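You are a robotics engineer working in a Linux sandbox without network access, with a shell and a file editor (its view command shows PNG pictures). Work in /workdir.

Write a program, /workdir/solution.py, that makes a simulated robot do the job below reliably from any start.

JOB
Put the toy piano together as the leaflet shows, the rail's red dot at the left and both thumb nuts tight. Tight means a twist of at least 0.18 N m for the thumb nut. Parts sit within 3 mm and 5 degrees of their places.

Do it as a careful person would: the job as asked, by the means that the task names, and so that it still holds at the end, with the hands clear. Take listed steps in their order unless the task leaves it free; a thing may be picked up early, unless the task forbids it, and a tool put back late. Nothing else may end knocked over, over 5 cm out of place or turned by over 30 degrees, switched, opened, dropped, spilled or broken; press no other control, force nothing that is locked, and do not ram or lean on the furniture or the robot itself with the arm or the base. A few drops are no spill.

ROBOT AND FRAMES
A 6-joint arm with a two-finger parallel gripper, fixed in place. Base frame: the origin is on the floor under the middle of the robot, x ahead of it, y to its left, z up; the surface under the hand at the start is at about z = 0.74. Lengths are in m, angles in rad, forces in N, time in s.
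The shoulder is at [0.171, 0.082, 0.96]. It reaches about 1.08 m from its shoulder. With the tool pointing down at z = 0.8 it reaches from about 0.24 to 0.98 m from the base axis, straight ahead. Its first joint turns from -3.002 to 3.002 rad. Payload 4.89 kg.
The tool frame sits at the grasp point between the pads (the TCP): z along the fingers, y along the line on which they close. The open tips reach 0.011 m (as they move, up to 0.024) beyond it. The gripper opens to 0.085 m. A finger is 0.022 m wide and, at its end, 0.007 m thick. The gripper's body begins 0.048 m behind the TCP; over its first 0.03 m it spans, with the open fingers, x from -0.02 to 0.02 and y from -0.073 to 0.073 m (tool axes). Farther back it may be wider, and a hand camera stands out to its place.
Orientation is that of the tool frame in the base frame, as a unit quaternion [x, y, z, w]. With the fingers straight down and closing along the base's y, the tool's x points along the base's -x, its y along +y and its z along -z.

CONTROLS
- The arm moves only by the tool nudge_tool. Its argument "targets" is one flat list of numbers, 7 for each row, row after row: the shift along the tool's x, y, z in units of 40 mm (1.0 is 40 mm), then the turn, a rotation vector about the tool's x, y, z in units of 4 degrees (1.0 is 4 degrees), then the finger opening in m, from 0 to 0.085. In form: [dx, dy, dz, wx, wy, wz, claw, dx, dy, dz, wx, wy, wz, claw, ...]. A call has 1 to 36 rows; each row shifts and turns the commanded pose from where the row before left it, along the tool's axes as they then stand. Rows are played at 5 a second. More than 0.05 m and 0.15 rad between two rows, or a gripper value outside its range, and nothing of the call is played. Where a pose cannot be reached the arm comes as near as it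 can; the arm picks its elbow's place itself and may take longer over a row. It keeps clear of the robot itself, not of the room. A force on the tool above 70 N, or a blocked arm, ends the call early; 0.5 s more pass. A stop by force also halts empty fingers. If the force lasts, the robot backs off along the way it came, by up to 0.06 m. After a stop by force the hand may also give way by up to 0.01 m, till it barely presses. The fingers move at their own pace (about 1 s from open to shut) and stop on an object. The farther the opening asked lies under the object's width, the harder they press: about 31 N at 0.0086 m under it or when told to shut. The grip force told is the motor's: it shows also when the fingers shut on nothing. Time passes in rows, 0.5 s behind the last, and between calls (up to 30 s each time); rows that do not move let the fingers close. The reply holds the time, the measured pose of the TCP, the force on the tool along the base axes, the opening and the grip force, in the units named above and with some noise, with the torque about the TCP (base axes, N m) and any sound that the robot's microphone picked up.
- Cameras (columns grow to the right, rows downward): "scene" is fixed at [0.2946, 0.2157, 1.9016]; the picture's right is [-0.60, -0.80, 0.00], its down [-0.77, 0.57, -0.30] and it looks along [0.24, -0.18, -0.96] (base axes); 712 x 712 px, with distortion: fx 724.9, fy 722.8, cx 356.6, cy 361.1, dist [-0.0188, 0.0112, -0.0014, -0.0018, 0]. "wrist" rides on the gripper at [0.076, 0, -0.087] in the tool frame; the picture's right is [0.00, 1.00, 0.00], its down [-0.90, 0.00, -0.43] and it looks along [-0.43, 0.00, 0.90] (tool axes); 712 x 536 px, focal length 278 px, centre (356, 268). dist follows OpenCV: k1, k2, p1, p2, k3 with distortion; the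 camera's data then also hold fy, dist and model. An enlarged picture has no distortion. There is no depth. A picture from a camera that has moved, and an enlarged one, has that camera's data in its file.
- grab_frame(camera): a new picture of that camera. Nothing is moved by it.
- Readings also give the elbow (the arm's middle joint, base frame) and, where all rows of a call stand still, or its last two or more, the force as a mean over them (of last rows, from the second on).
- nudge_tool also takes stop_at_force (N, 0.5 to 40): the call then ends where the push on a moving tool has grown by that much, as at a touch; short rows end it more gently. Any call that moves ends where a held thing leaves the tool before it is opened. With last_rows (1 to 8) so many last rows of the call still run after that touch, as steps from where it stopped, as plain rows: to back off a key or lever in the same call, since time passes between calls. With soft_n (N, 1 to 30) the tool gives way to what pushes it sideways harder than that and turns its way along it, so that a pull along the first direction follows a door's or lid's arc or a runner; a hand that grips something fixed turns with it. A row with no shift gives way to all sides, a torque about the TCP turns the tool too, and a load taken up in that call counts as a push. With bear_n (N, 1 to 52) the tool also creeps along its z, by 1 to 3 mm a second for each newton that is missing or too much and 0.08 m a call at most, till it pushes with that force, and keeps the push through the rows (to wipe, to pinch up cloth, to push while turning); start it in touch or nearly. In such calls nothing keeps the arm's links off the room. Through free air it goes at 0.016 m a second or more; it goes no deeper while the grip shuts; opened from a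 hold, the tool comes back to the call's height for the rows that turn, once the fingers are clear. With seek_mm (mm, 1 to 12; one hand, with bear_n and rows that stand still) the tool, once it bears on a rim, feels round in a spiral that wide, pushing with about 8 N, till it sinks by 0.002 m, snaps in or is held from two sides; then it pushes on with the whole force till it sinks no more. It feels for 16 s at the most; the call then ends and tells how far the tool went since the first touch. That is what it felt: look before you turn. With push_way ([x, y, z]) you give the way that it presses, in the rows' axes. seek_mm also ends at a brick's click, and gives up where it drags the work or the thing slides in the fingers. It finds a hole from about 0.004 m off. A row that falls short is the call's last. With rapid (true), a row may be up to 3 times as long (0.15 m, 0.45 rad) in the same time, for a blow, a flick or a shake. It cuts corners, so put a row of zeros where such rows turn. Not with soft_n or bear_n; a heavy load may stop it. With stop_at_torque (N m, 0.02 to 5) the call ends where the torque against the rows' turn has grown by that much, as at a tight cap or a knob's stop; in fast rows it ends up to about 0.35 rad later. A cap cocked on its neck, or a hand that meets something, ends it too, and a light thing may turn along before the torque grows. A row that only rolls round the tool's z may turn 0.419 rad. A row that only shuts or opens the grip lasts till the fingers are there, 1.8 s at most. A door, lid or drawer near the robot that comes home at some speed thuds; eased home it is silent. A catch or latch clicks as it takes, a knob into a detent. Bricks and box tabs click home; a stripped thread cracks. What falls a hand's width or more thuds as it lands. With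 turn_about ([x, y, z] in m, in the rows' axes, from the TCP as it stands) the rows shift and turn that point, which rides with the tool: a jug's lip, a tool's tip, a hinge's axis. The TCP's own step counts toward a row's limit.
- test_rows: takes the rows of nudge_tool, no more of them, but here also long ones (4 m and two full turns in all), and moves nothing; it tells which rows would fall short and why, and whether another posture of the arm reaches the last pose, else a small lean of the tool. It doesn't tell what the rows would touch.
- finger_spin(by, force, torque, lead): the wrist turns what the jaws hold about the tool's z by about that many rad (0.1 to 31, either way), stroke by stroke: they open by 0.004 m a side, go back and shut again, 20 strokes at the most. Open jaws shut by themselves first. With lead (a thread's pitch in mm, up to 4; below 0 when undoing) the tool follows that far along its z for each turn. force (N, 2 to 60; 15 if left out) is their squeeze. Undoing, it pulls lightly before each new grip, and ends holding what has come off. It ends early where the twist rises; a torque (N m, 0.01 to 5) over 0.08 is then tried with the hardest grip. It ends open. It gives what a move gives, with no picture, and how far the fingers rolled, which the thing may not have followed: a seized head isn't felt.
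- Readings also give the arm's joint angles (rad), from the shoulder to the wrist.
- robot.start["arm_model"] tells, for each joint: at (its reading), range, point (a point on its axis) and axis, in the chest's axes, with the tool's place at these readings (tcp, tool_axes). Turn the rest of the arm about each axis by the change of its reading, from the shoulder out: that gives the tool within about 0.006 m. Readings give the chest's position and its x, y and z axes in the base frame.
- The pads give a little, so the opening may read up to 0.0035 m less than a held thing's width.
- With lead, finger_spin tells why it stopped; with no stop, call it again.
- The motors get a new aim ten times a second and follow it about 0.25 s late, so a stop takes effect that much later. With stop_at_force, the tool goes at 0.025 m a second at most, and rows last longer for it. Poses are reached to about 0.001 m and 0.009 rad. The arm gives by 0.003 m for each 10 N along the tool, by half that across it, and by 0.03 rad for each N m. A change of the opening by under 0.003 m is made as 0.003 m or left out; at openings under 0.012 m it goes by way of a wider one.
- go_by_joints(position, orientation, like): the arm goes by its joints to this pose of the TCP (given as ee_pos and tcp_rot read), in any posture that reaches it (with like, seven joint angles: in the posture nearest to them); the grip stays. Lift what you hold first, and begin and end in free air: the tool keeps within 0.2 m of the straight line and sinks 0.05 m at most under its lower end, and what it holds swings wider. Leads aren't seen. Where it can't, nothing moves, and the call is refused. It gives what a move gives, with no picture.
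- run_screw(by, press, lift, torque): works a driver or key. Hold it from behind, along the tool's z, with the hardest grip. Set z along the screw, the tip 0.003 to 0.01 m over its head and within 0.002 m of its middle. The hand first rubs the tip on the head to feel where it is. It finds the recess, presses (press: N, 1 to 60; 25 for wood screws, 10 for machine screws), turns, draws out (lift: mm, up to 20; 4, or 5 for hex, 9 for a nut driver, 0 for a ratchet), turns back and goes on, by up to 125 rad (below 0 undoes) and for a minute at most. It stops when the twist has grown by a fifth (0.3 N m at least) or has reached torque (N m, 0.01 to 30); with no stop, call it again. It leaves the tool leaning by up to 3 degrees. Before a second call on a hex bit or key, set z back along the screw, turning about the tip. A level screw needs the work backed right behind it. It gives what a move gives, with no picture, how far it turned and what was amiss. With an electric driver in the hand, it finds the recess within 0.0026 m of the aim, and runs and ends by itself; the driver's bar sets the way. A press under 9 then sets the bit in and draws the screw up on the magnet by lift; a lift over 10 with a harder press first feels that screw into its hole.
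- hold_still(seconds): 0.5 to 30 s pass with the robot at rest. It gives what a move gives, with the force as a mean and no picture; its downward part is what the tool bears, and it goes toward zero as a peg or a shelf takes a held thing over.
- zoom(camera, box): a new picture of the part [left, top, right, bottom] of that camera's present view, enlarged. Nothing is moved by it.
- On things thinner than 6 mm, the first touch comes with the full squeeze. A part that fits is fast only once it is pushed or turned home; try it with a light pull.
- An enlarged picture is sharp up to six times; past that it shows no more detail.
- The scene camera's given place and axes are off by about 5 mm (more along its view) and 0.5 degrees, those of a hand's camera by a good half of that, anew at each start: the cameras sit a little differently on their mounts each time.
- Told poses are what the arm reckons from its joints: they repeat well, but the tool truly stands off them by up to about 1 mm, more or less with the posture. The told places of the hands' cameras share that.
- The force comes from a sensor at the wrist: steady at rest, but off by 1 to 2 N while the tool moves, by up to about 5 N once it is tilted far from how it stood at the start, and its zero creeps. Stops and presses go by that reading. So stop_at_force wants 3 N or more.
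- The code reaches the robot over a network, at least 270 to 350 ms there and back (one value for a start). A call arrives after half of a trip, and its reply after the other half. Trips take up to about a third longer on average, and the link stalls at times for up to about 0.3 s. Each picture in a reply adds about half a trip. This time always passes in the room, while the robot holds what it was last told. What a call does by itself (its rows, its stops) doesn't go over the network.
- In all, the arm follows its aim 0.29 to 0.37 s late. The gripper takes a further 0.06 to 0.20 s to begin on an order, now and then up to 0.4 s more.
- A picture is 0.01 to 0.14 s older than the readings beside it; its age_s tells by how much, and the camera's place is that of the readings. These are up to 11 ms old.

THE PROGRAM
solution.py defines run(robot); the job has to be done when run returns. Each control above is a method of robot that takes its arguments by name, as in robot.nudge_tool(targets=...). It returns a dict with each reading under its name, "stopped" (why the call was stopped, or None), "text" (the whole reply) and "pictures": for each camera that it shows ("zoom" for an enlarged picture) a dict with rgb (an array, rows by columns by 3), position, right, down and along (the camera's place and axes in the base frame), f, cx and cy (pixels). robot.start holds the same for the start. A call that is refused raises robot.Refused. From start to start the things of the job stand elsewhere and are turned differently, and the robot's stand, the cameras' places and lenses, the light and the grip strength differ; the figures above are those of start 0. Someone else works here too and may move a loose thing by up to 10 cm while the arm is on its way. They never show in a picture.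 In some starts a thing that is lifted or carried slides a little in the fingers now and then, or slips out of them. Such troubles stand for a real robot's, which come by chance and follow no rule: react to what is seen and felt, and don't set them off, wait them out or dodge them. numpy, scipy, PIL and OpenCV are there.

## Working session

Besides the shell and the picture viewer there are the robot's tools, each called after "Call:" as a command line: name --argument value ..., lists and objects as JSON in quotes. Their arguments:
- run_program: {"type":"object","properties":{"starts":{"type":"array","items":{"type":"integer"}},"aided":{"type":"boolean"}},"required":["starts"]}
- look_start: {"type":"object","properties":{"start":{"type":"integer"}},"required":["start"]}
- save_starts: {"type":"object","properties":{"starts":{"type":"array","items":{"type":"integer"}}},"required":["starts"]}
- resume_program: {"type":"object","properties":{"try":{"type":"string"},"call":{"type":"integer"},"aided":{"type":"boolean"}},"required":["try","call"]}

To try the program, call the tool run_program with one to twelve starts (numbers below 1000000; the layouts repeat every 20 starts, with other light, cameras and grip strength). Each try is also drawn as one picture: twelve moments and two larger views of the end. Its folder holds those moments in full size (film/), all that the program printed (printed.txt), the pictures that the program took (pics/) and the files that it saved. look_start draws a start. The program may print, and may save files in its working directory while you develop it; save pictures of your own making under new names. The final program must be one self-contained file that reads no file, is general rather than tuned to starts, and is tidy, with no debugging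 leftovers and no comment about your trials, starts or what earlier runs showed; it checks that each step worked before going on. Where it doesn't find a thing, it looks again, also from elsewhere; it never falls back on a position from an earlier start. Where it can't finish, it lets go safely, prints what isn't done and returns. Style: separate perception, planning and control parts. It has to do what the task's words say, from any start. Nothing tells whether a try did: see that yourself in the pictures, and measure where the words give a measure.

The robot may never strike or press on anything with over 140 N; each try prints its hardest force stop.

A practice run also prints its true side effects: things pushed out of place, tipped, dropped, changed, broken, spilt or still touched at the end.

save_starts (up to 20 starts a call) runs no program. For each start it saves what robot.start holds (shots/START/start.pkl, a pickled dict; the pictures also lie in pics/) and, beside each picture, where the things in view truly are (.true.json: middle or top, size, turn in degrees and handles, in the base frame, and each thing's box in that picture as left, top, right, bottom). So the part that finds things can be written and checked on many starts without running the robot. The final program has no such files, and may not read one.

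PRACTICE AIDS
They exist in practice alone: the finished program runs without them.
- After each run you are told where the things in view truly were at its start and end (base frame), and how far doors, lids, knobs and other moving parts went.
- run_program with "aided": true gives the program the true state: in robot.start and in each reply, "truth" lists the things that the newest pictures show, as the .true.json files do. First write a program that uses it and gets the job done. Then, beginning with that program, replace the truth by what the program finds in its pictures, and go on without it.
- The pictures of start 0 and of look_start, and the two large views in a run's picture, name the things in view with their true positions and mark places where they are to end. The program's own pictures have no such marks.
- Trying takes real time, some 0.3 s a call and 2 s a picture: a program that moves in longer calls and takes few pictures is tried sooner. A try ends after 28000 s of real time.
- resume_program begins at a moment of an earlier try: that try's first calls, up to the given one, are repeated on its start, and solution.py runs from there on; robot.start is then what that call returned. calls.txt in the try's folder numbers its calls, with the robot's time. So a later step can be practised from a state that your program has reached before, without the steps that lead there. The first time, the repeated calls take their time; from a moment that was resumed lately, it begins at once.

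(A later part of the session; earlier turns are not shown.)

```bash
cd /workdir; cat dev/src/f_job.py | head -420
```

```text
class Carrier:
    """Takes the hand, and the part in it, about the bench."""

    def __init__(self, robot):
        self.arm, self.router = Arm(robot), Router(Kinematics(robot.start))
        self.bench, self.load, self.width = Bench(), None, None

    @property
    def held(self):
        """The load where it is now."""
        return Body(self.load.kind, self.arm.tool @ self.load.pose)

    def gauge(self, claw=0.0):
        """A function that tells the clearance of the hand, opened to claw at least, and of its load at a pose."""
        opening = self.width if self.load else max(self.arm.opening, claw)
        return functools.partial(self.router.room, opening=opening, obstacles=self.bench.obstacles(), load=self.load)

    def try_to_go(self, target, claw=None):
        """Tells whether there was a route."""
        arm = self.arm
        legs = self.router.route(arm.tool, arm.joints, target, self.gauge(claw or 0), self.bench.obstacles())
        if legs and not arm.travel(legs, 0.7 if self.load else 1.0, claw):
            raise Setback(f"stopped on the way: {arm.stopped}")
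        return bool(legs)

    def go(self, target, claw=None):
        if not self.try_to_go(target, claw):
            raise Setback("there is no route")

    def rise(self, height, pace):
        """Tells whether nothing was in the way."""
        arm = self.arm
        leg = self.router.lift(arm.tool, arm.joints, arm.tool[2, 3] + height, self.gauge())
        return leg is not None and arm.travel([leg], pace)

    def photograph(self, points):
        """An enlarged view of the points."""
        return self.arm.photograph(framing(self.arm.tool, points), self.width)

    def view_from_afar(self, point, distance, facing, lean):
        """Brings the camera to bear on a point, that way or else from the robot's side. Tells whether it could."""
        outward, obstacles = self.router.kinematics.bearing(point), self.bench.obstacles()
        ways = ((facing, lean), (facing + 20, lean), (outward, 8), (outward, 18), (outward, 30))
        tools = (aimed(point, distance + farther, *way) for way in ways for farther in (0, 45, 90))
        return any(self.router.room(tool, FULL_OPENING, obstacles, enough=25) >= 25
                   and self.try_to_go(tool, FULL_OPENING) for tool in tools)

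    def views_around(self, points, distance, ways):
        """Enlarged views of the points from each way (degrees aside from the player's side, lean) that is open."""
        middle, facing = (points.min(axis=0) + points.max(axis=0)) / 2, heading(self.bench.case.pose[:3, 1])
        views = [self.photograph(points) for aside, lean in ways
                 if self.view_from_afar(middle, distance, facing + aside, lean)]
        if not views:
            raise Setback("the camera can't be brought to bear")
        return views


# =============================================================================
# The job: looking for the parts, fitting them, and what to do after a setback.
# =============================================================================

class Scout:
    """Looks for things and keeps the bench up to date."""

    STATIONS = [(x, y, 0) for y, xs in ((-230, (-390, -130, 130, 390)), (-80, (480, 240, -240, -480)),
                                        (70, (-390, -190, 190, 390))) for x in xs]
    THREE_SIDES = ((0, 0), (-60, 28), (60, 28))
    FIVE_SIDES = ((-100, 22), (-40, 28), (0, 0), (40, 28), (100, 22))
    CALIBRATION_WAYS = ((0, 5), (-65, 10), (0, 28), (65, 10), (0, -17))

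    def __init__(self, carrier):
        self.carrier, self.arm, self.bench = carrier, carrier.arm, carrier.bench
        self.survey_ways = itertools.cycle(((0, -5), (45, 8), (-45, 8)))

    def spot_case(self):
        """The case as seen from high up, or None."""
        views = []
        for bearing in (-25, -70, 20, 65):
            if self.carrier.view_from_afar(carry(turn(Z, bearing), (650, 0, TABLE_HEIGHT)), 600, bearing, -5):
                views.append(self.arm.photograph())
                case = find_case(views)
                if case:
                    return case
        return None

    def find_piano(self):
        """Measures the case, and the lens with it, from five sides."""
        bench, lens = self.bench, self.arm.lens
        for _ in range(3):
            lens.offset = np.eye(4)
            bench.case = self.spot_case()
            if bench.case:
                views = self.carrier.views_around(bench.case.corners, 280, self.CALIBRATION_WAYS)
                bench.case = calibrate(bench.case, views, lens)
                note("case", merit(bench.case, views, ()), difference(np.eye(4), lens.offset))
                if merit(bench.case, views, ()) > 0.6:
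                    return
        raise Setback("the piano's case wasn't found")

    def follow_piano(self):
        """Finds where the piano stands now; a light push is enough to shift it."""
        bench = self.bench
        views = self.carrier.views_around(bench.case.corners, 280, self.THREE_SIDES)
        for size, tries in ((1, 2), (5, 30)):
            spread = (2 * size, 2 * size, 0.3, 0.02, 0.02, size)
            piano = search(bench.piano, views, bench.loose, spread, pose(bench.case.middle), tries)
            note("piano", piano.worth, difference(bench.case.pose, piano.pose))
            if piano.worth > LIKELY:
                bench.case = Body("case", piano.pose)
                return
        raise Setback("the piano isn't where it was")

    def survey(self):
        """Looks over the whole bench for the loose parts, each time from another side, and closely at doubtful ones."""
        bench, views = self.bench, []
        aside, lean = next(self.survey_ways)
        for station in carry(bench.case.pose, self.STATIONS):
            if self.carrier.view_from_afar(station, 330, heading(bench.case.pose[:3, 1]) + aside, lean):
                views.append(self.arm.photograph(CLEAR_VIEW))
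        bench.mat = bench.mat or find_mat(views, bench.case)
        self.update(list(bench.loose), Chart(bench.case.pose, (-580, 580), (-340, 170), 1.5), views)
        for body in list(bench.loose):
            if body in bench.loose and doubtful(body):
                self.inspect(body.middle, 45)
        bench.stand = bench.stand or first(stand for body in bench.loose for stand in with_stand(body))

    def inspect(self, point, radius):
        """Looks closely, from three sides, at what lies within radius of a point."""
        bench = self.bench
        ground = bench.case.pose @ pose(carry(inverse(bench.case.pose), point) * (1, 1, 0))
        near = [body for body in bench.loose if np.linalg.norm((body.middle - point)[:2]) < radius]
        scene = np.vstack([carry(ground, prism(ring(0, 0, radius + 30), [10], 2))] + [body.corners for body in near])
        views = self.carrier.views_around(scene, 160 + radius, self.THREE_SIDES)
        self.update(near, Chart(ground, (-radius - 70, radius + 70), (-radius - 70, radius + 70), 1.5), views)

    def update(self, bodies, chart, views):
        """Checks the known bodies against the views, then searches the chart for the missing and the doubtful."""
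        bench, doubts = self.bench, []
        for body in bodies:
            bench.loose.remove(body)
            near = best_views(body.middle, views, bench.solids(), 3)
            seen = bench.witness(near).recheck(body) if near else body
            if seen:
                (doubts if doubtful(seen) else bench.loose).append(seen)
        for family in FAMILIES:
            count = bench.missing(family)
            if count > 0:
                others = bench.solids(without=[bench.stand] * ("music rest" in family.kinds))
                believed = [body for body in doubts if body.kind in family.kinds]
                found = find_parts(family, count, chart, views, bench.mat, others, believed)
                bench.loose += found
                note("found", len(found), "of", count, *[(b.kind[:5], b.worth, carry(inverse(bench.case.pose), b.middle).round(), b.pose[2, :3]) for b in found if count < 2 or doubtful(b)])

    def look_at_seat(self, kind, place):
        """The part at a seat as it is seen from here or, in doubt, from three sides; None if it isn't seen."""
        bench = self.bench
        seat = bench.seat(kind, place)
        found = find_at_seat(seat, [self.carrier.photograph(seat.corners)], bench.solids())
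        note("  check", found and (found.worth, difference(seat.pose, found.pose)))
        if found is None or not is_home(found, seat):
            self.follow_piano()
            seat = bench.seat(kind, place)
            found = find_at_seat(seat, self.carrier.views_around(seat.corners, 200, self.THREE_SIDES), bench.solids())
            note("  check again", found and (found.worth, difference(seat.pose, found.pose)))
        return found


class Fitter:
    """Takes parts and puts them in their places."""

    THREAD_PITCH, NUT_TORQUE = 1.0, 0.235
    AIMS = ((0, 0), (0, 0), (0, -1), (-1, 0), (1, 0), (0, 1), (0, 0), (0, -2), (-2, 0), (2, 0), (0, 2), (0, 0))

    def __init__(self, carrier):
        self.carrier, self.arm, self.bench = carrier, carrier.arm, carrier.bench
        self.planner = Planner(carrier.router, self.bench)
        self.scene = None

    def fetch(self, seat):
        """Ends holding a part for the seat. Keeps in scene the place where it last dealt with a part."""
        for _ in range(8):
            self.scene = None
            move = self.planner.next_move(seat)
            if move is None:
                raise Setback(f"there is no {seat.kind} that can be taken")
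            part, plan = move
            self.scene = part.middle
            self.carrier.go(plan.tool @ shift(z=-Planner.STAND_OFF), plan.opening)
            view = self.carrier.photograph(part.corners)
            self.bench.loose.remove(part)
            seen = self.bench.witness([view]).recheck(part)
            note("seen", seen and (seen.kind, seen.worth, difference(part.pose, seen.pose)), plan.spot and plan.spot.pose[2, :3], plan.opening - plan.grip.width)
            if seen is None:
                raise Setback(f"the {part.kind} isn't where it was")
            same = min(alike(seen), key=lambda body: np.abs(difference(plan.body.pose, body.pose)[3:]).max())
            if not agree(same, plan.body, 10):
                self.bench.loose.append(seen)
                continue
            self.take(same, plan.grip, same.pose @ inverse(plan.body.pose) @ plan.tool)
            if plan.spot is None:
                return
            self.set_down(plan.spot)
        raise Setback(f"couldn't get hold of a {seat.kind}")

    def take(self, body, grip, tool):
        arm, carrier = self.arm, self.carrier
        arm.move(tool @ shift(z=-22), 0.6)
        arm.settle(tool @ shift(z=-22), 0.9)
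        views, solids = [carrier.photograph(body.corners)], self.bench.solids()
        still = fit(body, views, solids, (1.5, 1.5, 0.5, 0.5, 0.5, 1), 5)
        note("  still", merit(still, views, solids), difference(body.pose, still.pose))
        if merit(still, views, solids) < 0.4:
            raise Setback(f"the {body.kind} has been moved")
        if not arm.feel(tool, 8, 5):
            arm.move(arm.tool @ shift(z=-40), 0.5)
            raise Setback("the fingers met something")
        arm.settle(tool, 0.9)
        off = difference(tool, arm.tool) * (1, 0, 1, 0, 1, 0)
        if not arm.grasp(grip.width):
            note("take", off, arm.opening - grip.width, arm.force)
            arm.grip(arm.opening + 10)
            arm.move(arm.tool @ shift(z=-40), 0.5)
            raise Setback("the grip failed")
        note("take", off, arm.opening - grip.width, arm.force)
        carrier.load, carrier.width = Body(body.kind, inverse(grip.tool @ step(off))), grip.width
        if not carrier.rise(25, 0.3):
            raise Setback(f"stopped on lifting: {arm.stopped}")

    def measure_load(self):
        """Finds how the load sits in the hand. Gives the view, which shows what is around the load too."""
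        carrier = self.carrier
        around = box((-25, 25), (-25, 25), (-20, 0))
        view = carrier.photograph(np.vstack([carrier.held.corners + offset for offset in around]))
        held, pads = carrier.held, self.arm.tool @ shift(z=tip_reach(carrier.width) - 3)
        found = find_in_hand(held, view, self.bench.solids(), pads)
        note("  held", found.worth, difference(pads, found.pose @ inverse(held.pose) @ pads), self.arm.force)
        if found.worth < 0.4:
            raise Setback(f"the {held.kind} isn't seen in the hand")
        carrier.load = Body(held.kind, inverse(self.arm.tool) @ found.pose)
        return view

    def measure_case(self, view):
        """Finds where the case stands now, as seen from the very posture in which the load goes in."""
        bench = self.bench
        others = [self.carrier.held, *bench.loose]
        frame = pose(self.carrier.held.middle, bench.case.pose[:3, :3])
        piano = search(bench.piano, [view], others, (1.2, 1.2, 0.3, 0.02, 0.02, 0.3), frame, 2)
        strength, share = support(piano, [view], others)
        note("  case", strength, share, difference(frame, piano.pose @ inverse(bench.case.pose) @ frame))
        if strength < 0.36:
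            raise Setback("the case isn't where it was")
        bench.case = Body("case", piano.pose)

    def let_go(self, margin):
        """Opens the fingers by margin a side and draws them back."""
        arm, carrier = self.arm, self.carrier
        self.scene = carrier.held.middle
        arm.grip(carrier.width + 2 * margin)
        carrier.load = carrier.width = None
        arm.move(arm.tool @ shift(z=-45), 0.4)

    def set_down(self, spot, measured=True):
        """Leaves the load in the pose of spot, and sees how it has come to lie."""
        arm, carrier = self.arm, self.carrier
        carrier.go(raised(spot.pose @ inverse(carrier.load.pose), 25))
        if measured:
            self.measure_load()
        tool = spot.pose @ inverse(carrier.load.pose)
        touched = not (arm.feel(raised(tool, 6), 4, 4) and arm.feel(raised(tool, -2), 4, 1))
        note("  down", touched, difference(spot.pose, carrier.held.pose), arm.force)
        self.let_go(5)
        seen = self.bench.witness([carrier.photograph(spot.corners)]).recheck(spot)
        note("  lies", seen and (seen.kind, seen.worth, difference(spot.pose, seen.pose)))
        if seen is None:
            raise Setback(f"the {spot.kind} didn't stay as it was put down")
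        self.bench.loose.append(seen)

    def put_aside(self):
        """Frees the hand: at a free spot if there is one, else on whatever is below."""
        arm, carrier = self.arm, self.carrier
        spot = self.planner.resting_place(carrier.held, Grip(inverse(carrier.load.pose), carrier.width))
        if spot and carrier.try_to_go(raised(spot.pose @ inverse(carrier.load.pose), 25)):
            self.set_down(spot, measured=False)
        else:
            arm.feel(raised(arm.tool, -400), 4, 4)
            self.let_go(5)

    def lower_into(self, place):
        """Lowers the load onto its pins or into its slot, trying anew whenever it lands on an edge."""
        arm, carrier, bench = self.arm, self.carrier, self.bench
        way = INSERTIONS[carrier.load.kind]

        def over(height, aside=(0, 0)):
            x, y = way.play * np.array(aside)
            return bench.case.pose @ place @ shift(x, y - way.shy, height) @ inverse(carrier.load.pose)

        def heights():
            return carry(inverse(bench.case.pose @ place) @ carrier.held.pose, way.points)[:, 2]

        carrier.go(over(way.entry + 12))
        for attempt, aside in enumerate(self.AIMS):
            self.measure_case(self.measure_load())
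            if heights().min() < way.entry - 1:
                arm.move(raised(arm.tool, way.entry + 1 - heights().min()), 0.3)
            if arm.feel(over(way.entry, aside), 6, 4):
                arm.settle(over(way.entry, aside), 0.5, carry(carrier.load.pose, way.points), 6)
                arm.feel(over(way.goal, aside), 4, 2)
                note("  low", carry(inverse(bench.case.pose @ place) @ carrier.held.pose, way.points) - way.points, arm.force, arm.torque)
                if (heights() >= way.enough).any() and heights().max() < way.entry - 3.6:
                    arm.feel(over(way.goal, aside), 8, 2)
                    note("  push", heights(), arm.force)
            if (heights() < way.enough).all():
                self.measure_load()
                note("  verify", heights())
                if (heights() < way.enough + 1 + 0.3 * attempt).all():
                    return
            arm.move(raised(arm.tool, max(3, way.entry + 3 - heights().min())), 0.3)
        raise Setback(f"the {carrier.load.kind} doesn't go in")

    def screw_down(self, place):
        """Lets go of the nut on its stud, runs it down in light strokes that spare the piano's back, and tightens it."""
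        arm, carrier = self.arm, self.carrier
        seat, grip = self.bench.case.pose @ place, fitting_grips("thumb nut")[0]
        height, middle = difference(seat, carrier.held.pose)[2], -10 * np.sign(place[0, 3])
        self.scene, carrier.load, carrier.width = carrier.held.middle, None, None

        def open_at(roll):
            tool = raised(seat @ grip.tool, max(0, height)) @ turn(Z, roll)
            arm.grip(grip.width + 6)
            arm.move(tool)
            arm.settle(tool, 0.7, tries=2)

        for _ in range(20):
            open_at(middle - 30)
            ran_free = arm.strokes(4, 60, grip.width - 3, grip.width + 6.5, 0.13)
            note("  strokes", ran_free, height, difference(seat @ grip.tool, arm.tool), arm.opening, arm.force, arm.torque * 100)
            height -= self.THREAD_PITCH * (4 if ran_free else 2) / 6
            if not ran_free:
                open_at(middle - 20)
                if arm.grasp(grip.width) and arm.twist(42, self.NUT_TORQUE):
                    arm.grip(grip.width + 7)
                    carrier.rise(45, 0.4)
                    return
        open_at(0)
        arm.move(raised(seat @ grip.tool, 45), 0.4)
        raise Setback("the thumb nut doesn't get tight")


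class Job:
    """The leaflet's steps in their order, each one checked and, after a setback, tried again."""

    TRIES = 6

    def __init__(self, robot):
        self.carrier = Carrier(robot)
        self.arm, self.bench = self.carrier.arm, self.carrier.bench
        self.scout, self.fitter = Scout(self.carrier), Fitter(self.carrier)

    def take_stock(self, surveys):
        for _ in range(surveys):
            self.scout.survey()
            if self.bench.complete:
                return

    def fit_part(self, kind, place):
        bench, fitter = self.bench, self.fitter
        fitter.fetch(bench.seat(kind, raised(place, 12 * (kind == "thumb nut"))))
        fitter.lower_into(place)
        if kind == "thumb nut":
            fitter.screw_down(place)
        else:
            fitter.let_go(2.5)
        found = self.scout.look_at_seat(kind, place)
        if found is None or not is_home(found, bench.seat(kind, place)):
            bench.loose += [found] * bool(found)
            raise Setback(f"the {kind} isn't home")
        bench.add_seated(kind, place)

    def free_hand(self):
        """Puts down what is held. Tells where a part was last dealt with, if anywhere."""
        carrier = self.carrier
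        if carrier.load and self.arm.hold is None:
            self.fitter.scene, carrier.load, carrier.width = carrier.held.middle, None, None
        carrier.rise(40, 0.4)
        if carrier.load:
            self.fitter.put_aside()
        return self.fitter.scene

    def recover(self, thoroughly):
        scene = self.free_hand()
        self.scout.follow_piano()
        if scene is not None:
            self.scout.inspect(scene, 110)
        if scene is None or thoroughly or not self.bench.complete:
            self.take_stock(1)

    def carry_out(self, kind, place):
        """Tells whether the step was done."""
        for attempt in range(self.TRIES):
            try:
                if attempt:
                    self.recover(thoroughly=attempt % 3 == 0)
                self.fit_part(kind, place)
                return True
            except Setback as setback:
                print(f"Setback with the {kind}: {setback}")
                note("SETBACK", setback)
        return False

    def withdraw(self):
        self.free_hand()
        self.carrier.rise(60, 0.6)


def run(robot):
    job = Job(robot)
    try:
        job.scout.find_piano()
```

```bash
cd /workdir; sed -n 420,440p dev/src/f_job.py; cat dev/src/a_geometry.py dev/src/b_models.py
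```

```text
        job.scout.find_piano()
        job.take_stock(2)
        dump(job.carrier, "survey")
        for _, kind, place in STEPS:
            note("==", _)
            if not job.carry_out(kind, place):
                break
            dump(job.carrier, len(job.bench.seated))
        job.withdraw()
    except Setback as setback:
        print(f"Gave up: {setback}")
    left = [name for name, _, _ in STEPS[len(job.bench.seated):]]
    print("Not done: " + ", ".join(left) if left else "The piano is put together.")
import copy
import functools
import itertools
import operator
import time

import cv2
import numpy as np
from scipy import ndimage
from scipy.spatial import ConvexHull
from scipy.spatial.transform import Rotation

# =============================================================================
# Geometry. Lengths are in mm, angles in degrees, poses are 4 x 4 matrices.
# =============================================================================

X, Y, Z = np.eye(3)


def pose(position=(0, 0, 0), axes=None):
    matrix = np.eye(4)
    matrix[:3, 3] = position
    if axes is not None:
        matrix[:3, :3] = axes
    return matrix


def shift(x=0.0, y=0.0, z=0.0):
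    return pose((x, y, z))


def turn(axis, degrees):
    return pose(axes=Rotation.from_rotvec(np.radians(degrees) * np.asarray(axis, float)).as_matrix())


def inverse(matrix):
    return pose(-matrix[:3, :3].T @ matrix[:3, 3], matrix[:3, :3].T)


def carry(matrix, points):
    return np.asarray(points, float) @ matrix[:3, :3].T + matrix[:3, 3]


def step(vector):
    """The pose for a shift (first three numbers) and a rotation vector (last three)."""
    return pose(vector[:3], Rotation.from_rotvec(np.radians(vector[3:])).as_matrix())


def difference(start, end):
    """The step that leads from one pose to another, in the axes of the first."""
    relative = inverse(start) @ end
    return np.r_[relative[:3, 3], np.degrees(Rotation.from_matrix(relative[:3, :3]).as_rotvec())]


def nearest_rotation(matrix):
    left, _, right = np.linalg.svd(matrix)
    return left @ right


def unit(vector):
    return vector / np.linalg.norm(vector, axis=-1, keepdims=True)


def heading(vector):
    return np.degrees(np.arctan2(vector[1], vector[0]))


def wrapped(degrees):
    return (degrees + 180) % 360 - 180


def first(items):
    return next(filter(None, items), None)


def box(xs, ys, zs):
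    return np.array(list(itertools.product(xs, ys, zs)), float)


def prism(outline, ends, axis):
    """Corners of a flat outline drawn out along one axis (0, 1 or 2)."""
    return np.array([np.insert(np.array(point, float), axis, end) for end in ends for point in outline])


def ring(x, y, radius, sides=16):
    angles = 2 * np.pi * (np.arange(sides) + 0.5) / sides
    return np.c_[x + radius * np.cos(angles), y + radius * np.sin(angles)]


class Solid:
    """The convex hull of some corners."""

    def __init__(self, corners):
        hull = ConvexHull(corners)
        self.corners, planes = hull.points[hull.vertices], hull.equations
        self.planes = planes[np.unique(planes.round(4) + 0.0, axis=0, return_index=True)[1]]

    def distance(self, points):
        """Negative inside; outside, at most the true distance."""
        return (points @ self.planes[:, :3].T + self.planes[:, 3]).max(axis=-1)

    def edges(self):
        """Two corner numbers and two face normals for each edge."""
        on_face = np.abs(self.corners @ self.planes[:, :3].T + self.planes[:, 3]) < 1e-4
        for a, b in itertools.combinations(range(len(self.planes)), 2):
            shared = np.flatnonzero(on_face[:, a] & on_face[:, b])
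            if len(shared) == 2:
                yield shared[0], shared[1], self.planes[a, :3], self.planes[b, :3]

    def hides(self, eye, points, margin):
        """Whether the sight lines from the eye to the points pass through the solid, grown by margin."""
        at_eye = self.planes[:, :3] @ eye + self.planes[:, 3] - margin
        slope = (points - eye) @ self.planes[:, :3].T
        slope[np.abs(slope) < 1e-9] = 1e-9
        crossing = -at_eye / slope
        enters = np.where(slope < 0, crossing, 0).max(axis=1)
        leaves = np.where(slope > 0, crossing, 1).min(axis=1)
        return np.maximum(enters, 0) < np.minimum(leaves, 1)


class Shape:
    """Convex solids with points along their visible edges and along outlines drawn on their faces.

    Spots tell one side from another: a point that is poor in blue, a bluer one near it, and their face's normal.
    """

    def __init__(self, solids, marks=(), spots=(), spacing=2.5):
        self.spots = np.array(spots, float).reshape(-1, 3, 3)
        self.solids = [Solid(corners) for corners in solids]
        self.corners = np.vstack([solid.corners for solid in self.solids])
        self.low, self.high = self.corners.min(axis=0), self.corners.max(axis=0)
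        self.middle = (self.low + self.high) / 2
        self.radius = np.linalg.norm(self.high - self.low) / 2
        lines = [(solid.corners[i], solid.corners[j], one, other)
                 for solid in self.solids for i, j, one, other in solid.edges()]
        for outline, normal in marks:
            lines += [(a, b, normal, normal) for a, b in zip(outline, np.roll(outline, 1, axis=0))]
        rows = []
        for a, b, one, other in lines:
            count = max(1, round(np.linalg.norm(b - a) / spacing))
            rows += [(a + (b - a) * (k + 0.5) / count, unit(b - a), one, other) for k in range(count)]
        points, along, one, other = np.array(rows).transpose(1, 0, 2)
        free = np.ones(len(points), bool)
        for face, neighbour in ((one, other), (other, one)):
            inward = np.cross(face, along)
            inward *= -np.sign((inward * neighbour).sum(axis=1, keepdims=True).round(6))
            free &= self.distance(points + 0.1 * face + 0.2 * inward) > 0
        self.points, self.along, self.normals = points, along, np.stack([one, other], 1)
        self.keep(free)

    def joined(self, other, place):
        """This shape with another one fixed to it at a place."""
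        whole, axes = copy.copy(self), place[:3, :3]
        whole.solids = self.solids + [Solid(carry(place, solid.corners)) for solid in other.solids]
        whole.points = np.vstack([self.points, carry(place, other.points)])
        whole.along = np.vstack([self.along, other.along @ axes.T])
        whole.normals = np.vstack([self.normals, other.normals @ axes.T])
        return whole

    def keep(self, chosen):
        self.points, self.along, self.normals = self.points[chosen], self.along[chosen], self.normals[chosen]

    def distance(self, points):
        return np.min([solid.distance(points) for solid in self.solids], axis=0)

    def hides(self, eye, points, margin):
        hidden = np.zeros(len(points), bool)
        sight = unit(points - eye)
        near = np.linalg.norm(np.cross(sight, self.middle - eye), axis=1) < self.radius + abs(margin)
        if near.any():
            hidden[near] = np.any([solid.hides(eye, points[near], margin) for solid in self.solids], axis=0)
        return hidden


# =============================================================================
# Models of the kit and of the hand.
# Kit axes: x to the player's right, y away from the player, z up.
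# =============================================================================

KEY_PITCH = 23.5
WHITE_XS = [(k - 3.5) * KEY_PITCH for k in range(8)]
SHARP_XS = [k * KEY_PITCH for k in (-3, -2, 0, 1, 2)]
PIN_ROW = 13.0        # y of the pins under the keys' tails, and of the studs
FELT_TOP = 16.0
CHEEK_TOP = 34.0
RAIL_TOP = 47.8
STUD_X = 107.0
STUD_TOP = 60.0
LID_TOP = 128.0
SLOT_Y = 73.8
MAT_THICKNESS = 9.0
TABLE_HEIGHT = 740.0


def hole(x, y, radius, z, normal):
    return prism(ring(x, y, radius), [z], 2), normal


def white_key(left_notch, right_notch):
    """The origin is the lower end of the hole through the tail."""
    height, half, tail, front, back = 16.8, 11.25, 5.65, -108.2, 12.15
    if left_notch or right_notch:
        solids = [box((-half, half), (front, -65.05), (0, height)),
                  box((-tail if left_notch else -half, tail if right_notch else half), (-65.05, back), (0, height))]
    else:
        solids = [box((-half, half), (front, back), (0, height))]
    holes = [(0, height, Z), (0, 0, -Z), (-89, 0, -Z)]
    return Shape(solids, [hole(0, y, 2.25, z, normal) for y, z, normal in holes],
                 [((0, y, z), (0, y - 7, z), normal) for y, z, normal in holes])


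def sharp_key():
    sides = (-5.4, 5.4)
    raised = prism([(-63.4, 0), (-15, 0), (-15, 27.8), (-61.4, 27.8), (-63.4, 24.2)], sides, 0)
    return Shape([raised, box(sides, (-15, 11.9), (0, 16.8))],
                 [hole(0, 0, 2.5, 16.8, Z), hole(0, 0, 2.5, 0, -Z), hole(0, -51, 2.5, 0, -Z)], spacing=1.8)


def key_rail():
    holes = [hole(x, 0, 3.6, z, normal) for x in (-STUD_X, STUD_X) for z, normal in ((13.8, Z), (0, -Z))]
    dots = [hole(x, 0, 9.2, 13.8, Z) for x in WHITE_XS]
    warm_end = [((-k * KEY_PITCH + 6.5, 0, 13.8), (k * KEY_PITCH + 6.5, 0, 13.8), Z) for k in (1.5, 2.5, 3.5)]
    return Shape([box((-118.9, 118.9), (-12.9, 12.9), (0, 13.8))], holes + dots, warm_end)


def thumb_nut():
    """A twelve-sided knob, its flats square to x and y, on a round boss."""
    return Shape([prism(ring(0, 0, 13.05, 12), (4.5, 15.8), 2), prism(ring(0, 0, 8, 16), (0, 4.5), 2)],
                 [hole(0, 0, 3.25, 15.8, Z), hole(0, 0, 3.25, 0, -Z)], spacing=1.6)


def music_rest():
    half = [(55, 0), (55, 62.2), (40, 71.2), (15, 76.1)]
    sheet = prism([(-48, 18), (48, 18), (48, 60), (-48, 60)], [-3], 1)
    red_notes = [((x, -3, 23.3), (x / 2, -3, 22), -Y) for x in (-36.3, 35.7)]
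    return Shape([prism(half + [(-x, z) for x, z in half], (-3, 3), 1)], [(sheet, -Y)], red_notes)


def piano_case():
    inner, outer, cheek = 95.5, 118.5, 33.7
    solids = [box((-inner, inner), (26.4, 52.5), (0, cheek)),
              box((-inner, inner), (-104, -96.8), (0, 20.8)),
              box((-inner, inner), (-96.8, 26.4), (0, FELT_TOP)),
              box((-outer, outer), (52.5, 100.9), (0, 122.7)),
              box((-122.5, 122.5), (48.2, 103.4), (122.7, 127.5))]
    for side in (-1, 1):
        wall = [(3.3, 127.5), (10.3, 127.5), (10.3, 140.1), (5.2, 140.1), (3.3, 137.2)]
        solids += [box((side * inner, side * outer), (-104, 52.5), (0, cheek)),
                   prism([(SLOT_Y + side * y, z) for y, z in wall], (-61.2, 61.2), 0),
                   box((side * 55.8, side * 61.2), (SLOT_Y - 3.3, SLOT_Y + 3.3), (127.5, 137.2)),
                   prism(ring(side * STUD_X, PIN_ROW, 3, 12), (cheek, STUD_TOP), 2)]
    shape = Shape(solids, spacing=3.0)
    shape.keep(shape.points[:, 2] > 3)
    return shape


def case_pins():
    rows = [(WHITE_XS + SHARP_XS, PIN_ROW, 32.3), (WHITE_XS, -76, 28.2), (SHARP_XS, -38, 32.3)]
    return Shape([box((x - 1.8, x + 1.8), (y - 1.8, y + 1.8), (FELT_TOP, top)) for xs, y, top in rows for x in xs])


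SHAPES = {
    "right-notched key": white_key(False, True),
    "twin-notched key": white_key(True, True),
    "left-notched key": white_key(True, False),
    "plain key": white_key(False, False),
    "sharp key": sharp_key(),
    "rail": key_rail(),
    "thumb nut": thumb_nut(),
    "music rest": music_rest(),
    "stand": Shape([box((-61.3, 61.3), (-10.3, 10.3), (0, 11.5))]),
    "mat": Shape([box((-460, 460), (-120, 120), (-MAT_THICKNESS, 0))], spacing=8.0),
    "table": Shape([box((-900, 900), (-700, 700), (-60, -MAT_THICKNESS))], spacing=200.0),
    "leaflet": Shape([prism([(0, -9), (190, 280), (300, -9)], (-80, 620), 0)], spacing=30.0),
    "case": piano_case(),
    "pins": case_pins(),
}

FULL_OPENING = 85.0
CAMERA_MOUNT = shift(76.4, 0, -86.9) @ turn(Y, -25.537) @ turn(Z, 90)
CAMERA_FOCAL, CAMERA_CENTRE = 278.0, np.array([356.0, 268.0])


def tip_reach(opening):
    """How far the fingertips stand beyond the TCP."""
    return np.sqrt(57.2 ** 2 - (opening / 2 - 5.7) ** 2) - 33.2


@functools.lru_cache(maxsize=None)
def hand_shape(opening, with_camera):
    """Fingers, links, palm and camera in the tool's axes, for an opening in whole mm."""
    tip, face = tip_reach(opening), opening / 2
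    pivot = np.array([face + 7.8, tip - 44])
    knuckle = np.array([np.interp(opening, (0, 22, 60, 85), values)
                        for values in ((54.5, 58.2, 61.5, 60.6), (-63, -68.6, -79, -87.1))])

    def link(start, end, radius, half_width):
        return prism(np.vstack([ring(*start, radius, 8), ring(*end, radius, 8)]), (-half_width, half_width), 0)

    finger = [box((-11, 11), (face, face + 7), (tip - 38, tip)),
              prism([(face + 7, tip - 6.5), (face + 10, tip - 6.5), (face + 13.5, tip - 11), (face + 13.5, tip - 44),
                     (face + 7, tip - 44)], (-8, 8), 0),
              link(pivot, pivot + (16.8, -6.3), 7.8, 13.5),
              link(pivot + (16.8, -6.3), knuckle, 7.8, 13.5),
              link(pivot, (13.5, -77.2), 6.8, 19.5),
              link(knuckle, (31, -84), 9, 7)]
    palm = [(7, 15, -47.5), (19.5, 21, -55.5), (19.5, 42, -80), (19.5, 38, -100)]
    body = [np.vstack([box((-x, x), (-y, y), [z]) for x, y, z in palm]),
            prism(ring(0, 0, 40, 12), (-100, -290), 2),
            box((-55, -30), (-22, 22), (-122, -80))]
    camera = [prism([(88, -80), (97, -106), (73, -117), (63, -91)], (-14, 14), 1),
              prism([(70, -100), (75, -113), (37, -129), (37, -113)], (-8, 8), 1)]
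    return Shape(finger + [corners * (1, -1, 1) for corners in finger] + body + camera * with_camera, spacing=4.0)


class Body:
    """A shape at a pose in the robot's base frame."""

    def __init__(self, kind, where, shape=None):
        self.kind, self.shape = kind, shape or SHAPES[kind]
        self.pose = pose(where[:3, 3], nearest_rotation(where[:3, :3]))
        self.worth = 0.0

    @property
    def middle(self):
        return carry(self.pose, self.shape.middle)

    @property
    def corners(self):
        return carry(self.pose, self.shape.corners)

    def distance(self, points):
        return self.shape.distance(carry(inverse(self.pose), points))

    def hides(self, eye, points, margin):
        back = inverse(self.pose)
        return self.shape.hides(carry(back, eye), carry(back, points), margin)


def hand_at(tool, opening, with_camera=True):
    return Body("hand", tool, hand_shape(round(opening), with_camera))
```

```bash
cd /workdir; cat dev/src/c1_fitting.py dev/src/c3_strays.py
```

```text
# =============================================================================
# Perception: fitting the models' edges to pictures from the hand's camera.
# =============================================================================

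class Lens:
    """How the true camera stands off the told one."""

    def __init__(self):
        self.offset = np.eye(4)


class View:
    """One picture, with the camera's pose and the hand that took it."""

    def __init__(self, picture, opening, lens):
        self.rgb, self.lens = picture["rgb"], lens
        axes = nearest_rotation(np.c_[picture["right"], picture["down"], picture["along"]])
        self.told = pose(1000 * np.array(picture["position"]), axes)
        self.focal, self.centre = picture["f"], np.array([picture["cx"], picture["cy"]]) - 0.5
        self.tool = self.told @ inverse(CAMERA_MOUNT)
        self.hand = hand_at(self.tool, opening, with_camera=False)

    @property
    def pose(self):
        return self.told @ self.lens.offset

    @property
    def eye(self):
        return self.pose[:3, 3]

    def project(self, points):
        local = carry(inverse(self.pose), points)
        return local[..., :2] / np.maximum(local[..., 2:], 1) * self.focal + self.centre

    def pixel_size(self, point):
        return max(10, (point - self.eye) @ self.pose[:3, 2]) / self.focal

    def frames(self, points):
        """Whether the points lie inside the picture."""
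        pixels = self.project(points)
        return ((pixels > 3) & (pixels < np.array(self.rgb.shape[1::-1]) - 4)).all(axis=-1)

    def shows(self, points, obstacles=()):
        """Whether the points lie inside the picture and behind neither the hand nor an obstacle."""
        shown = self.frames(points)
        for body, margin in [(self.hand, 0.4)] + [(body, 0.3) for body in obstacles]:
            if shown.any():
                shown[shown] = ~body.hides(self.eye, points[shown], margin)
        return shown

    def colours(self, points, blur=0.6):
        """RGB at a 2-d array of points, smoothed over blur pixels."""
        pixels = np.clip(self.project(points), 0, np.array(self.rgb.shape[1::-1]) - 1).astype(np.float32)
        margin = int(3 * blur) + 2
        low = np.maximum(pixels.min(axis=(0, 1)).astype(int) - margin, 0)
        high = pixels.max(axis=(0, 1)).astype(int) + margin
        patch = cv2.GaussianBlur(self.rgb[low[1]:high[1], low[0]:high[0]].astype(np.float32), (0, 0), blur)
        return cv2.remap(patch, pixels - low.astype(np.float32), None, cv2.INTER_LINEAR)


class Trace:
    """How sharply a picture changes across each visible edge point of a body, within reach on either side."""

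    STEPS = 16

    def __init__(self, body, view, others, reach):
        shape, axes = body.shape, body.pose[:3, :3]
        points, along = carry(body.pose, shape.points), shape.along @ axes.T
        normals, sight = shape.normals @ axes.T, unit(points - view.eye)
        across = np.cross(sight, along)
        facing, crease = np.einsum("nij,nj->ni", normals, -sight), (normals[:, 0] * normals[:, 1]).sum(axis=1)
        blunt = (crease > 0.8) & (crease < 0.999) & (facing.min(axis=1) > 0)
        seen = (facing.max(axis=1) > 0.15) & ~blunt & (np.linalg.norm(across, axis=1) > 0.2)
        if seen.any():
            seen[seen] = view.shows(points[seen], others)
        if seen.any():
            seen[seen] = ~body.hides(view.eye, points[seen] + 0.2 * normals[seen].sum(axis=1), 0.05)
        self.view, self.seen = view, seen
        self.points, self.across = points[seen], unit(across[seen])
        self.pixel = view.pixel_size(np.mean(self.points, axis=0) if seen.any() else body.middle)
        self.stride = max(reach / self.STEPS, self.pixel / 2)
        self.offsets = self.stride * np.arange(-self.STEPS, self.STEPS + 1)
        self.strength, self.weights = np.zeros((seen.sum(), len(self.offsets))), np.ones(seen.sum())
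        if seen.any():
            self.measure(along[seen])
            self.weigh()

    def weigh(self):
        """Points on edges that run in a rare direction count for more."""
        flat = unit(self.across @ self.view.pose[:3, :2])
        samples = unit(ring(0, 0, 1, 36)[:18])
        likeness = (flat @ samples.T) ** 16
        crowd = (likeness @ likeness.sum(axis=0)) / likeness.sum(axis=1)
        self.weights = 1 / (crowd + 8)
        self.weights /= self.weights.mean()

    def measure(self, along):
        width = max(self.stride, self.pixel)
        half = round(width / self.stride)
        offsets = self.stride * np.arange(-self.STEPS - 4 * half, self.STEPS + 4 * half + 1)
        line = self.points[:, None] + offsets[:, None] * self.across[:, None]
        lines = np.vstack([line + k * max(0.6, width) * along[:, None] for k in (-1, 0, 1)])
        colours = self.view.colours(lines, 0.6 * width / self.pixel).reshape(3, *line.shape).mean(axis=0)
        change = np.linalg.norm(colours[:, 2 * half:] - colours[:, :-2 * half], axis=2)
        beside = np.minimum(change[:, 6 * half:], change[:, :-6 * half])
        ridge = np.maximum(0, change[:, 3 * half:-3 * half] - beside)
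        contrast = ridge / (colours[:, 4 * half:-4 * half].mean(axis=2) + 60)
        tallest = cv2.dilate(contrast, np.ones((1, 6 * half + 1)))
        self.strength = (contrast / (tallest + 1e-6)) ** 2 * tallest / (tallest + 0.06)

    def leverage(self, frame):
        """How far each point moves across its edge for a step, in the frame's axes."""
        arms = np.radians(np.cross(self.points - frame[:3, 3], self.across))
        return np.hstack([self.across @ frame[:3, :3], arms @ frame[:3, :3]])

    def at(self, moves):
        """The strength that each point (last axis) meets when it is moved."""
        column = np.rint(moves / self.stride).astype(int) + self.STEPS
        inside = (column >= 0) & (column <= 2 * self.STEPS)
        return self.strength[np.arange(len(self.points)), np.clip(column, 0, 2 * self.STEPS)] * inside * self.weights

    def pull(self, moves, width):
        """Where the edges within about width (in strides) draw the moved points, and how firmly."""
        weights = self.strength * np.exp(-0.5 * ((self.offsets - moves[:, None]) / (width * self.stride)) ** 2)
        total = weights.sum(axis=1)
        firmness = self.weights * weights.max(axis=1, initial=0) ** 2 / (2 * self.stride + 0.3) ** 2
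        return weights @ self.offsets / (total + 1e-9), firmness


def best_step(traces, levers, spread, reach):
    """The step that lays the most points on edges, by a random search that closes in."""
    random = np.random.default_rng(0)
    count = max(1, sum(len(lever) for lever in levers))
    information = sum(lever.T @ lever for lever in levers) / count / (reach / 2.5) ** 2 + np.diag(spread ** -2.0)
    mean, covariance = np.zeros(len(spread)), np.linalg.inv(information)
    for size in (1500, 500, 300, 200):
        steps = np.vstack([mean, random.multivariate_normal(mean, covariance, size)])
        score = sum(trace.at(steps @ lever.T).sum(axis=1) for trace, lever in zip(traces, levers)) / count
        best = steps[np.argsort(0.004 * ((steps / spread) ** 2).sum(axis=1) - score)[:12]]
        mean, covariance = best[0], 0.6 * np.cov(best.T) + 0.1 * covariance
    return mean


def settled_step(traces, levers, spread, start, wanted):
    """The least-squares step near start; what the pictures leave open stays near the step wanted."""
    for width in (3, 2.5, 2, 2, 1.5, 1.5, 1.5):
        matrix, vector = np.diag(spread ** -2.0), wanted / spread ** 2
        for trace, lever in zip(traces, levers):
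            goal, firmness = trace.pull(lever @ start, width)
            matrix, vector = matrix + lever.T * firmness @ lever, vector + lever.T * firmness @ goal
        start = np.linalg.solve(matrix, vector)
    return start


def fit(body, views, others, spread, reach, frame=None):
    """The body, moved to where its edges lie in the views.

    spread is how far it may be off along and about the axes of frame; reach is how far to look for edges.
    """
    frame = pose(body.middle) if frame is None else frame
    spread, moved, searching = np.array(spread, float), np.eye(4), True
    while True:
        guess = Body(body.kind, frame @ moved @ inverse(frame) @ body.pose, body.shape)
        traces = [Trace(guess, view, others, reach) for view in views]
        levers = [trace.leverage(frame @ moved) for trace in traces]
        start = best_step(traces, levers, spread, reach) if searching else np.zeros(6)
        moved = moved @ step(settled_step(traces, levers, spread, start, difference(moved, np.eye(4))))
        if not searching and reach < max(2.0, 8 * min(trace.pixel for trace in traces)):
            return Body(body.kind, frame @ moved @ inverse(frame) @ body.pose, body.shape)
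        reach, searching = reach / 2.5, reach > 12 and searching


def support(body, views, others):
    """The mean edge strength along the body's visible edges, and the share of its edge points that were seen."""
    traces = [Trace(body, view, others, 3.0) for view in views]
    middle = Trace.STEPS
    strengths = np.concatenate([trace.weights * trace.strength[:, middle - 1:middle + 2].max(axis=1) for trace in traces])
    return strengths.sum() / (len(strengths) + 5), np.any([trace.seen for trace in traces], axis=0).mean()


def spots_agree(body, views, others):
    """From -1 to 1: how well the body's visible spots show in the views."""
    votes = []
    for view, (poor, rich, normal) in itertools.product(views, body.shape.spots):
        points = carry(body.pose, [poor, rich])
        if body.pose[:3, :3] @ normal @ unit(view.eye - points[0]) > 0.25 and view.shows(points, others).all():
            blue = view.colours(points[None], max(0.4, 0.6 / view.pixel_size(points[0])))[0, :, 2]
            votes.append(np.clip(6 * (blue[1] - blue[0]) / (blue[1] + 20) - 1, -1, 1))
    return np.mean(votes) if votes else 0.0


def merit(body, views, others):
    """How well the views bear out that the body lies just there: about 0.7 if so, under 0.4 if not."""
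    strength, share = support(body, views, others)
    return strength * min(1, share / 0.15) + 0.08 * spots_agree(body, views, others)


def search(body, views, others, spread, frame, tries=10):
    """The best of several fits from scattered guesses. The nearer of two like fits wins."""
    random, spread = np.random.default_rng(0), np.array(spread, float)

    def attempt(start, scale, reach):
        guess = Body(body.kind, frame @ step(start) @ inverse(frame) @ body.pose, body.shape)
        found = fit(guess, views, others, scale * spread, reach, frame @ step(start))
        moved = difference(frame, found.pose @ inverse(body.pose) @ frame)
        found.worth = merit(found, views, others)
        return found.worth - 0.006 * ((moved / spread) ** 2).sum() - 0.03 * (scale > 0.2), moved, found

    score = operator.itemgetter(0)
    best = max([attempt(np.zeros(6), 0.2, 3)]
               + [attempt(k / tries * spread * random.normal(size=6), 1, 8) for k in range(tries)], key=score)
    best = max([best] + [attempt(best[1] + 0.3 * spread * random.normal(size=6), 0.5, 5) for _ in range(tries // 2)],
               key=score)
    return best[2]


def calibrate(case, views, lens):
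    """Fits the case's pose and the lens together, from views with the camera turned different ways."""
    case = fit(case, views, (), (12, 12, 6, 0.1, 0.1, 4), 30)
    spread = np.array([10, 10, 10, 0.05, 0.05, 3, 4, 4, 6, 0.6, 0.6, 0.6])
    for reach in (24, 18, 14, 10, 7, 5, 3, 3):
        frame = pose(case.middle)
        traces = [Trace(case, view, (), reach) for view in views]
        levers = [np.hstack([trace.leverage(frame), -trace.leverage(trace.view.pose)]) for trace in traces]
        upright = np.r_[0, 0, 0, np.degrees(np.cross(case.pose[:3, 2], Z))]
        change = settled_step(traces, levers, spread, np.zeros(12), np.r_[upright, difference(lens.offset, np.eye(4))])
        case = Body("case", frame @ step(change[:6]) @ inverse(frame) @ case.pose)
        lens.offset = lens.offset @ step(change[6:])
    return case


# =============================================================================
# Perception: finding a part that has fallen and lies anyhow, on or against other things.
# =============================================================================

class EdgeCloud:
    """The points over a chart at which several views show the same edge, and which no known thing explains."""

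    def __init__(self, chart, top, views, known):
        self.corner = chart.frame @ shift(*chart.grid[0, 0, :2], -MAT_THICKNESS)
        self.cell = chart.cell
        layers = [self.layer(chart.points + height * Z, views, known)
                  for height in np.arange(-MAT_THICKNESS, top, self.cell)]
        votes, depths = (np.array(layer).transpose(2, 1, 0) for layer in zip(*layers))
        cells = np.argwhere(np.abs(votes) > 0.52 * len(views))
        cells = cells[self.unrivalled(carry(self.corner, self.cell * cells), np.abs(votes[tuple(cells.T)]), views)]
        self.cells = cells[depths[tuple(cells.T)] > 2.5]
        edges = np.zeros(votes.shape, np.complex64)
        edges[tuple(self.cells.T)] = -votes[tuple(self.cells.T)] / len(views)
        self.headings = np.degrees(np.angle(edges[tuple(self.cells.T)])) / 2
        edges = ndimage.gaussian_filter(edges, 1.1)
        self.edges, self.depths = np.pad(edges / (np.abs(edges) + 0.06), 1), np.pad(depths, 1, mode="edge")

    @staticmethod
    def unrivalled(points, votes, views):
        """Whether each point has the most votes on its sight lines, in most views."""
        wins = np.zeros(len(points))
        for view in views:
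            pixels = tuple(np.clip(view.project(points).astype(int), 0, np.array(view.rgb.shape[1::-1]) - 1).T)
            most = np.zeros(view.rgb.shape[1::-1])
            np.maximum.at(most, pixels, votes)
            wins += votes > ndimage.maximum_filter(most, 5)[pixels] - 0.3
        return wins > len(views) / 2

    @staticmethod
    def layer(points, views, known):
        """At each point, the sum of the views' edges as double-angle vectors, and the distance to known things."""
        votes = np.zeros(points.shape[:2], complex)
        for view in views:
            shades = np.log(view.colours(points, 0.8) + 40)
            slopes = cv2.Scharr(shades, -1, 1, 0) + 1j * cv2.Scharr(shades, -1, 0, 1)
            edges = (slopes ** 2).sum(axis=2) / 32 ** 2
            size = np.abs(edges)
            crest = np.clip(size / (cv2.dilate(size, np.ones((3, 3))) + 1e-12) * 2 - 0.4, 0, 1)
            votes += edges / (size + 0.03 ** 2) * crest * view.frames(points)
        depths = np.full(points.shape[:2], 5.0)
        for body in known:
            local = carry(inverse(body.pose), points)
            near = ((local > body.shape.low - 5) & (local < body.shape.high + 5)).all(axis=2)
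            if near.any():
                depths[near] = np.minimum(depths[near], body.shape.distance(local[near]))
        return votes, depths

    def score(self, poses, points, along):
        """How well edge points, moved by each pose, lie along the cloud's edges and just touch the known things."""
        turns = poses[:, :3, :3].transpose(0, 2, 1).astype(np.float32)
        cells = np.rint((points @ turns + poses[:, None, :3, 3]) / self.cell).astype(int) + 1
        cells = np.ravel_multi_index(tuple(np.moveaxis(cells, -1, 0)), self.edges.shape, mode="clip")
        ways = along @ turns
        match = np.maximum(0, (self.edges.flat[cells] * (ways[..., 0] - 1j * ways[..., 1]) ** 2).real) ** 2
        depths = self.depths.flat[cells]
        return (match - 0.3 * np.clip(-1 - depths, 0, 3)).mean(axis=1) - 0.02 * np.maximum(0, depths.min(axis=1) - 2)

    def guesses(self, kind, count):
        """The count best poses of a part: an edge of it is laid along one of the cloud at random, then improved."""
        if not len(self.cells):
            return []
        random, shape, size = np.random.default_rng(0), SHAPES[kind], 60000
        chosen = random.permutation(len(shape.points))[:160]
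        points = shape.points[chosen] - shape.middle
        score = functools.partial(self.score, points=points, along=shape.along[chosen])
        mine, theirs = random.integers(len(shape.points), size=size), random.integers(len(self.cells), size=size)
        along = shape.along[mine]
        aside = unit(np.cross(along, random.normal(size=(size, 3))))
        angles = np.c_[self.headings[theirs] + random.choice([0, 180], size), random.normal(0, 10, size)]
        poses = np.tile(np.eye(4), (size, 1, 1))
        poses[:, :3, :3] = (Rotation.from_euler("ZY", angles, degrees=True).as_matrix()
                            @ np.stack([along, aside, np.cross(along, aside)], axis=1))
        arms = np.einsum("nij,nj->ni", poses[:, :3, :3], shape.points[mine] - shape.middle)
        poses[:, :3, 3] = self.cell * self.cells[theirs] - arms
        poses = poses[np.argsort(-score(poses))[:300]]
        radii = np.linalg.norm(np.cross(points[:, None], np.eye(3)), axis=2).max(axis=0)
        for reach in (4, 3, 3, 2, 2, 1.5, 1, 1):
            steps = np.tile(np.eye(4), (40, 1, 1))
            steps[1:, :3, 3] = random.normal(0, reach / 2, (39, 3)) * np.sqrt(radii.max() / radii)
            steps[1:, :3, :3] = Rotation.from_rotvec(random.normal(0, reach / 2, (39, 3)) / radii).as_matrix()
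            rivals = poses[:, None] @ steps
            best = score(rivals.reshape(-1, 4, 4)).reshape(len(poses), -1).argmax(axis=1)
            poses = rivals[np.arange(len(poses)), best]
        bodies = []
        for where in poses[np.argsort(-score(poses))]:
            body = Body(kind, self.corner @ where @ pose(-shape.middle))
            if len(bodies) < count and not any(agree(body, other, 6) for other in bodies):
                bodies.append(body)
        return bodies
```

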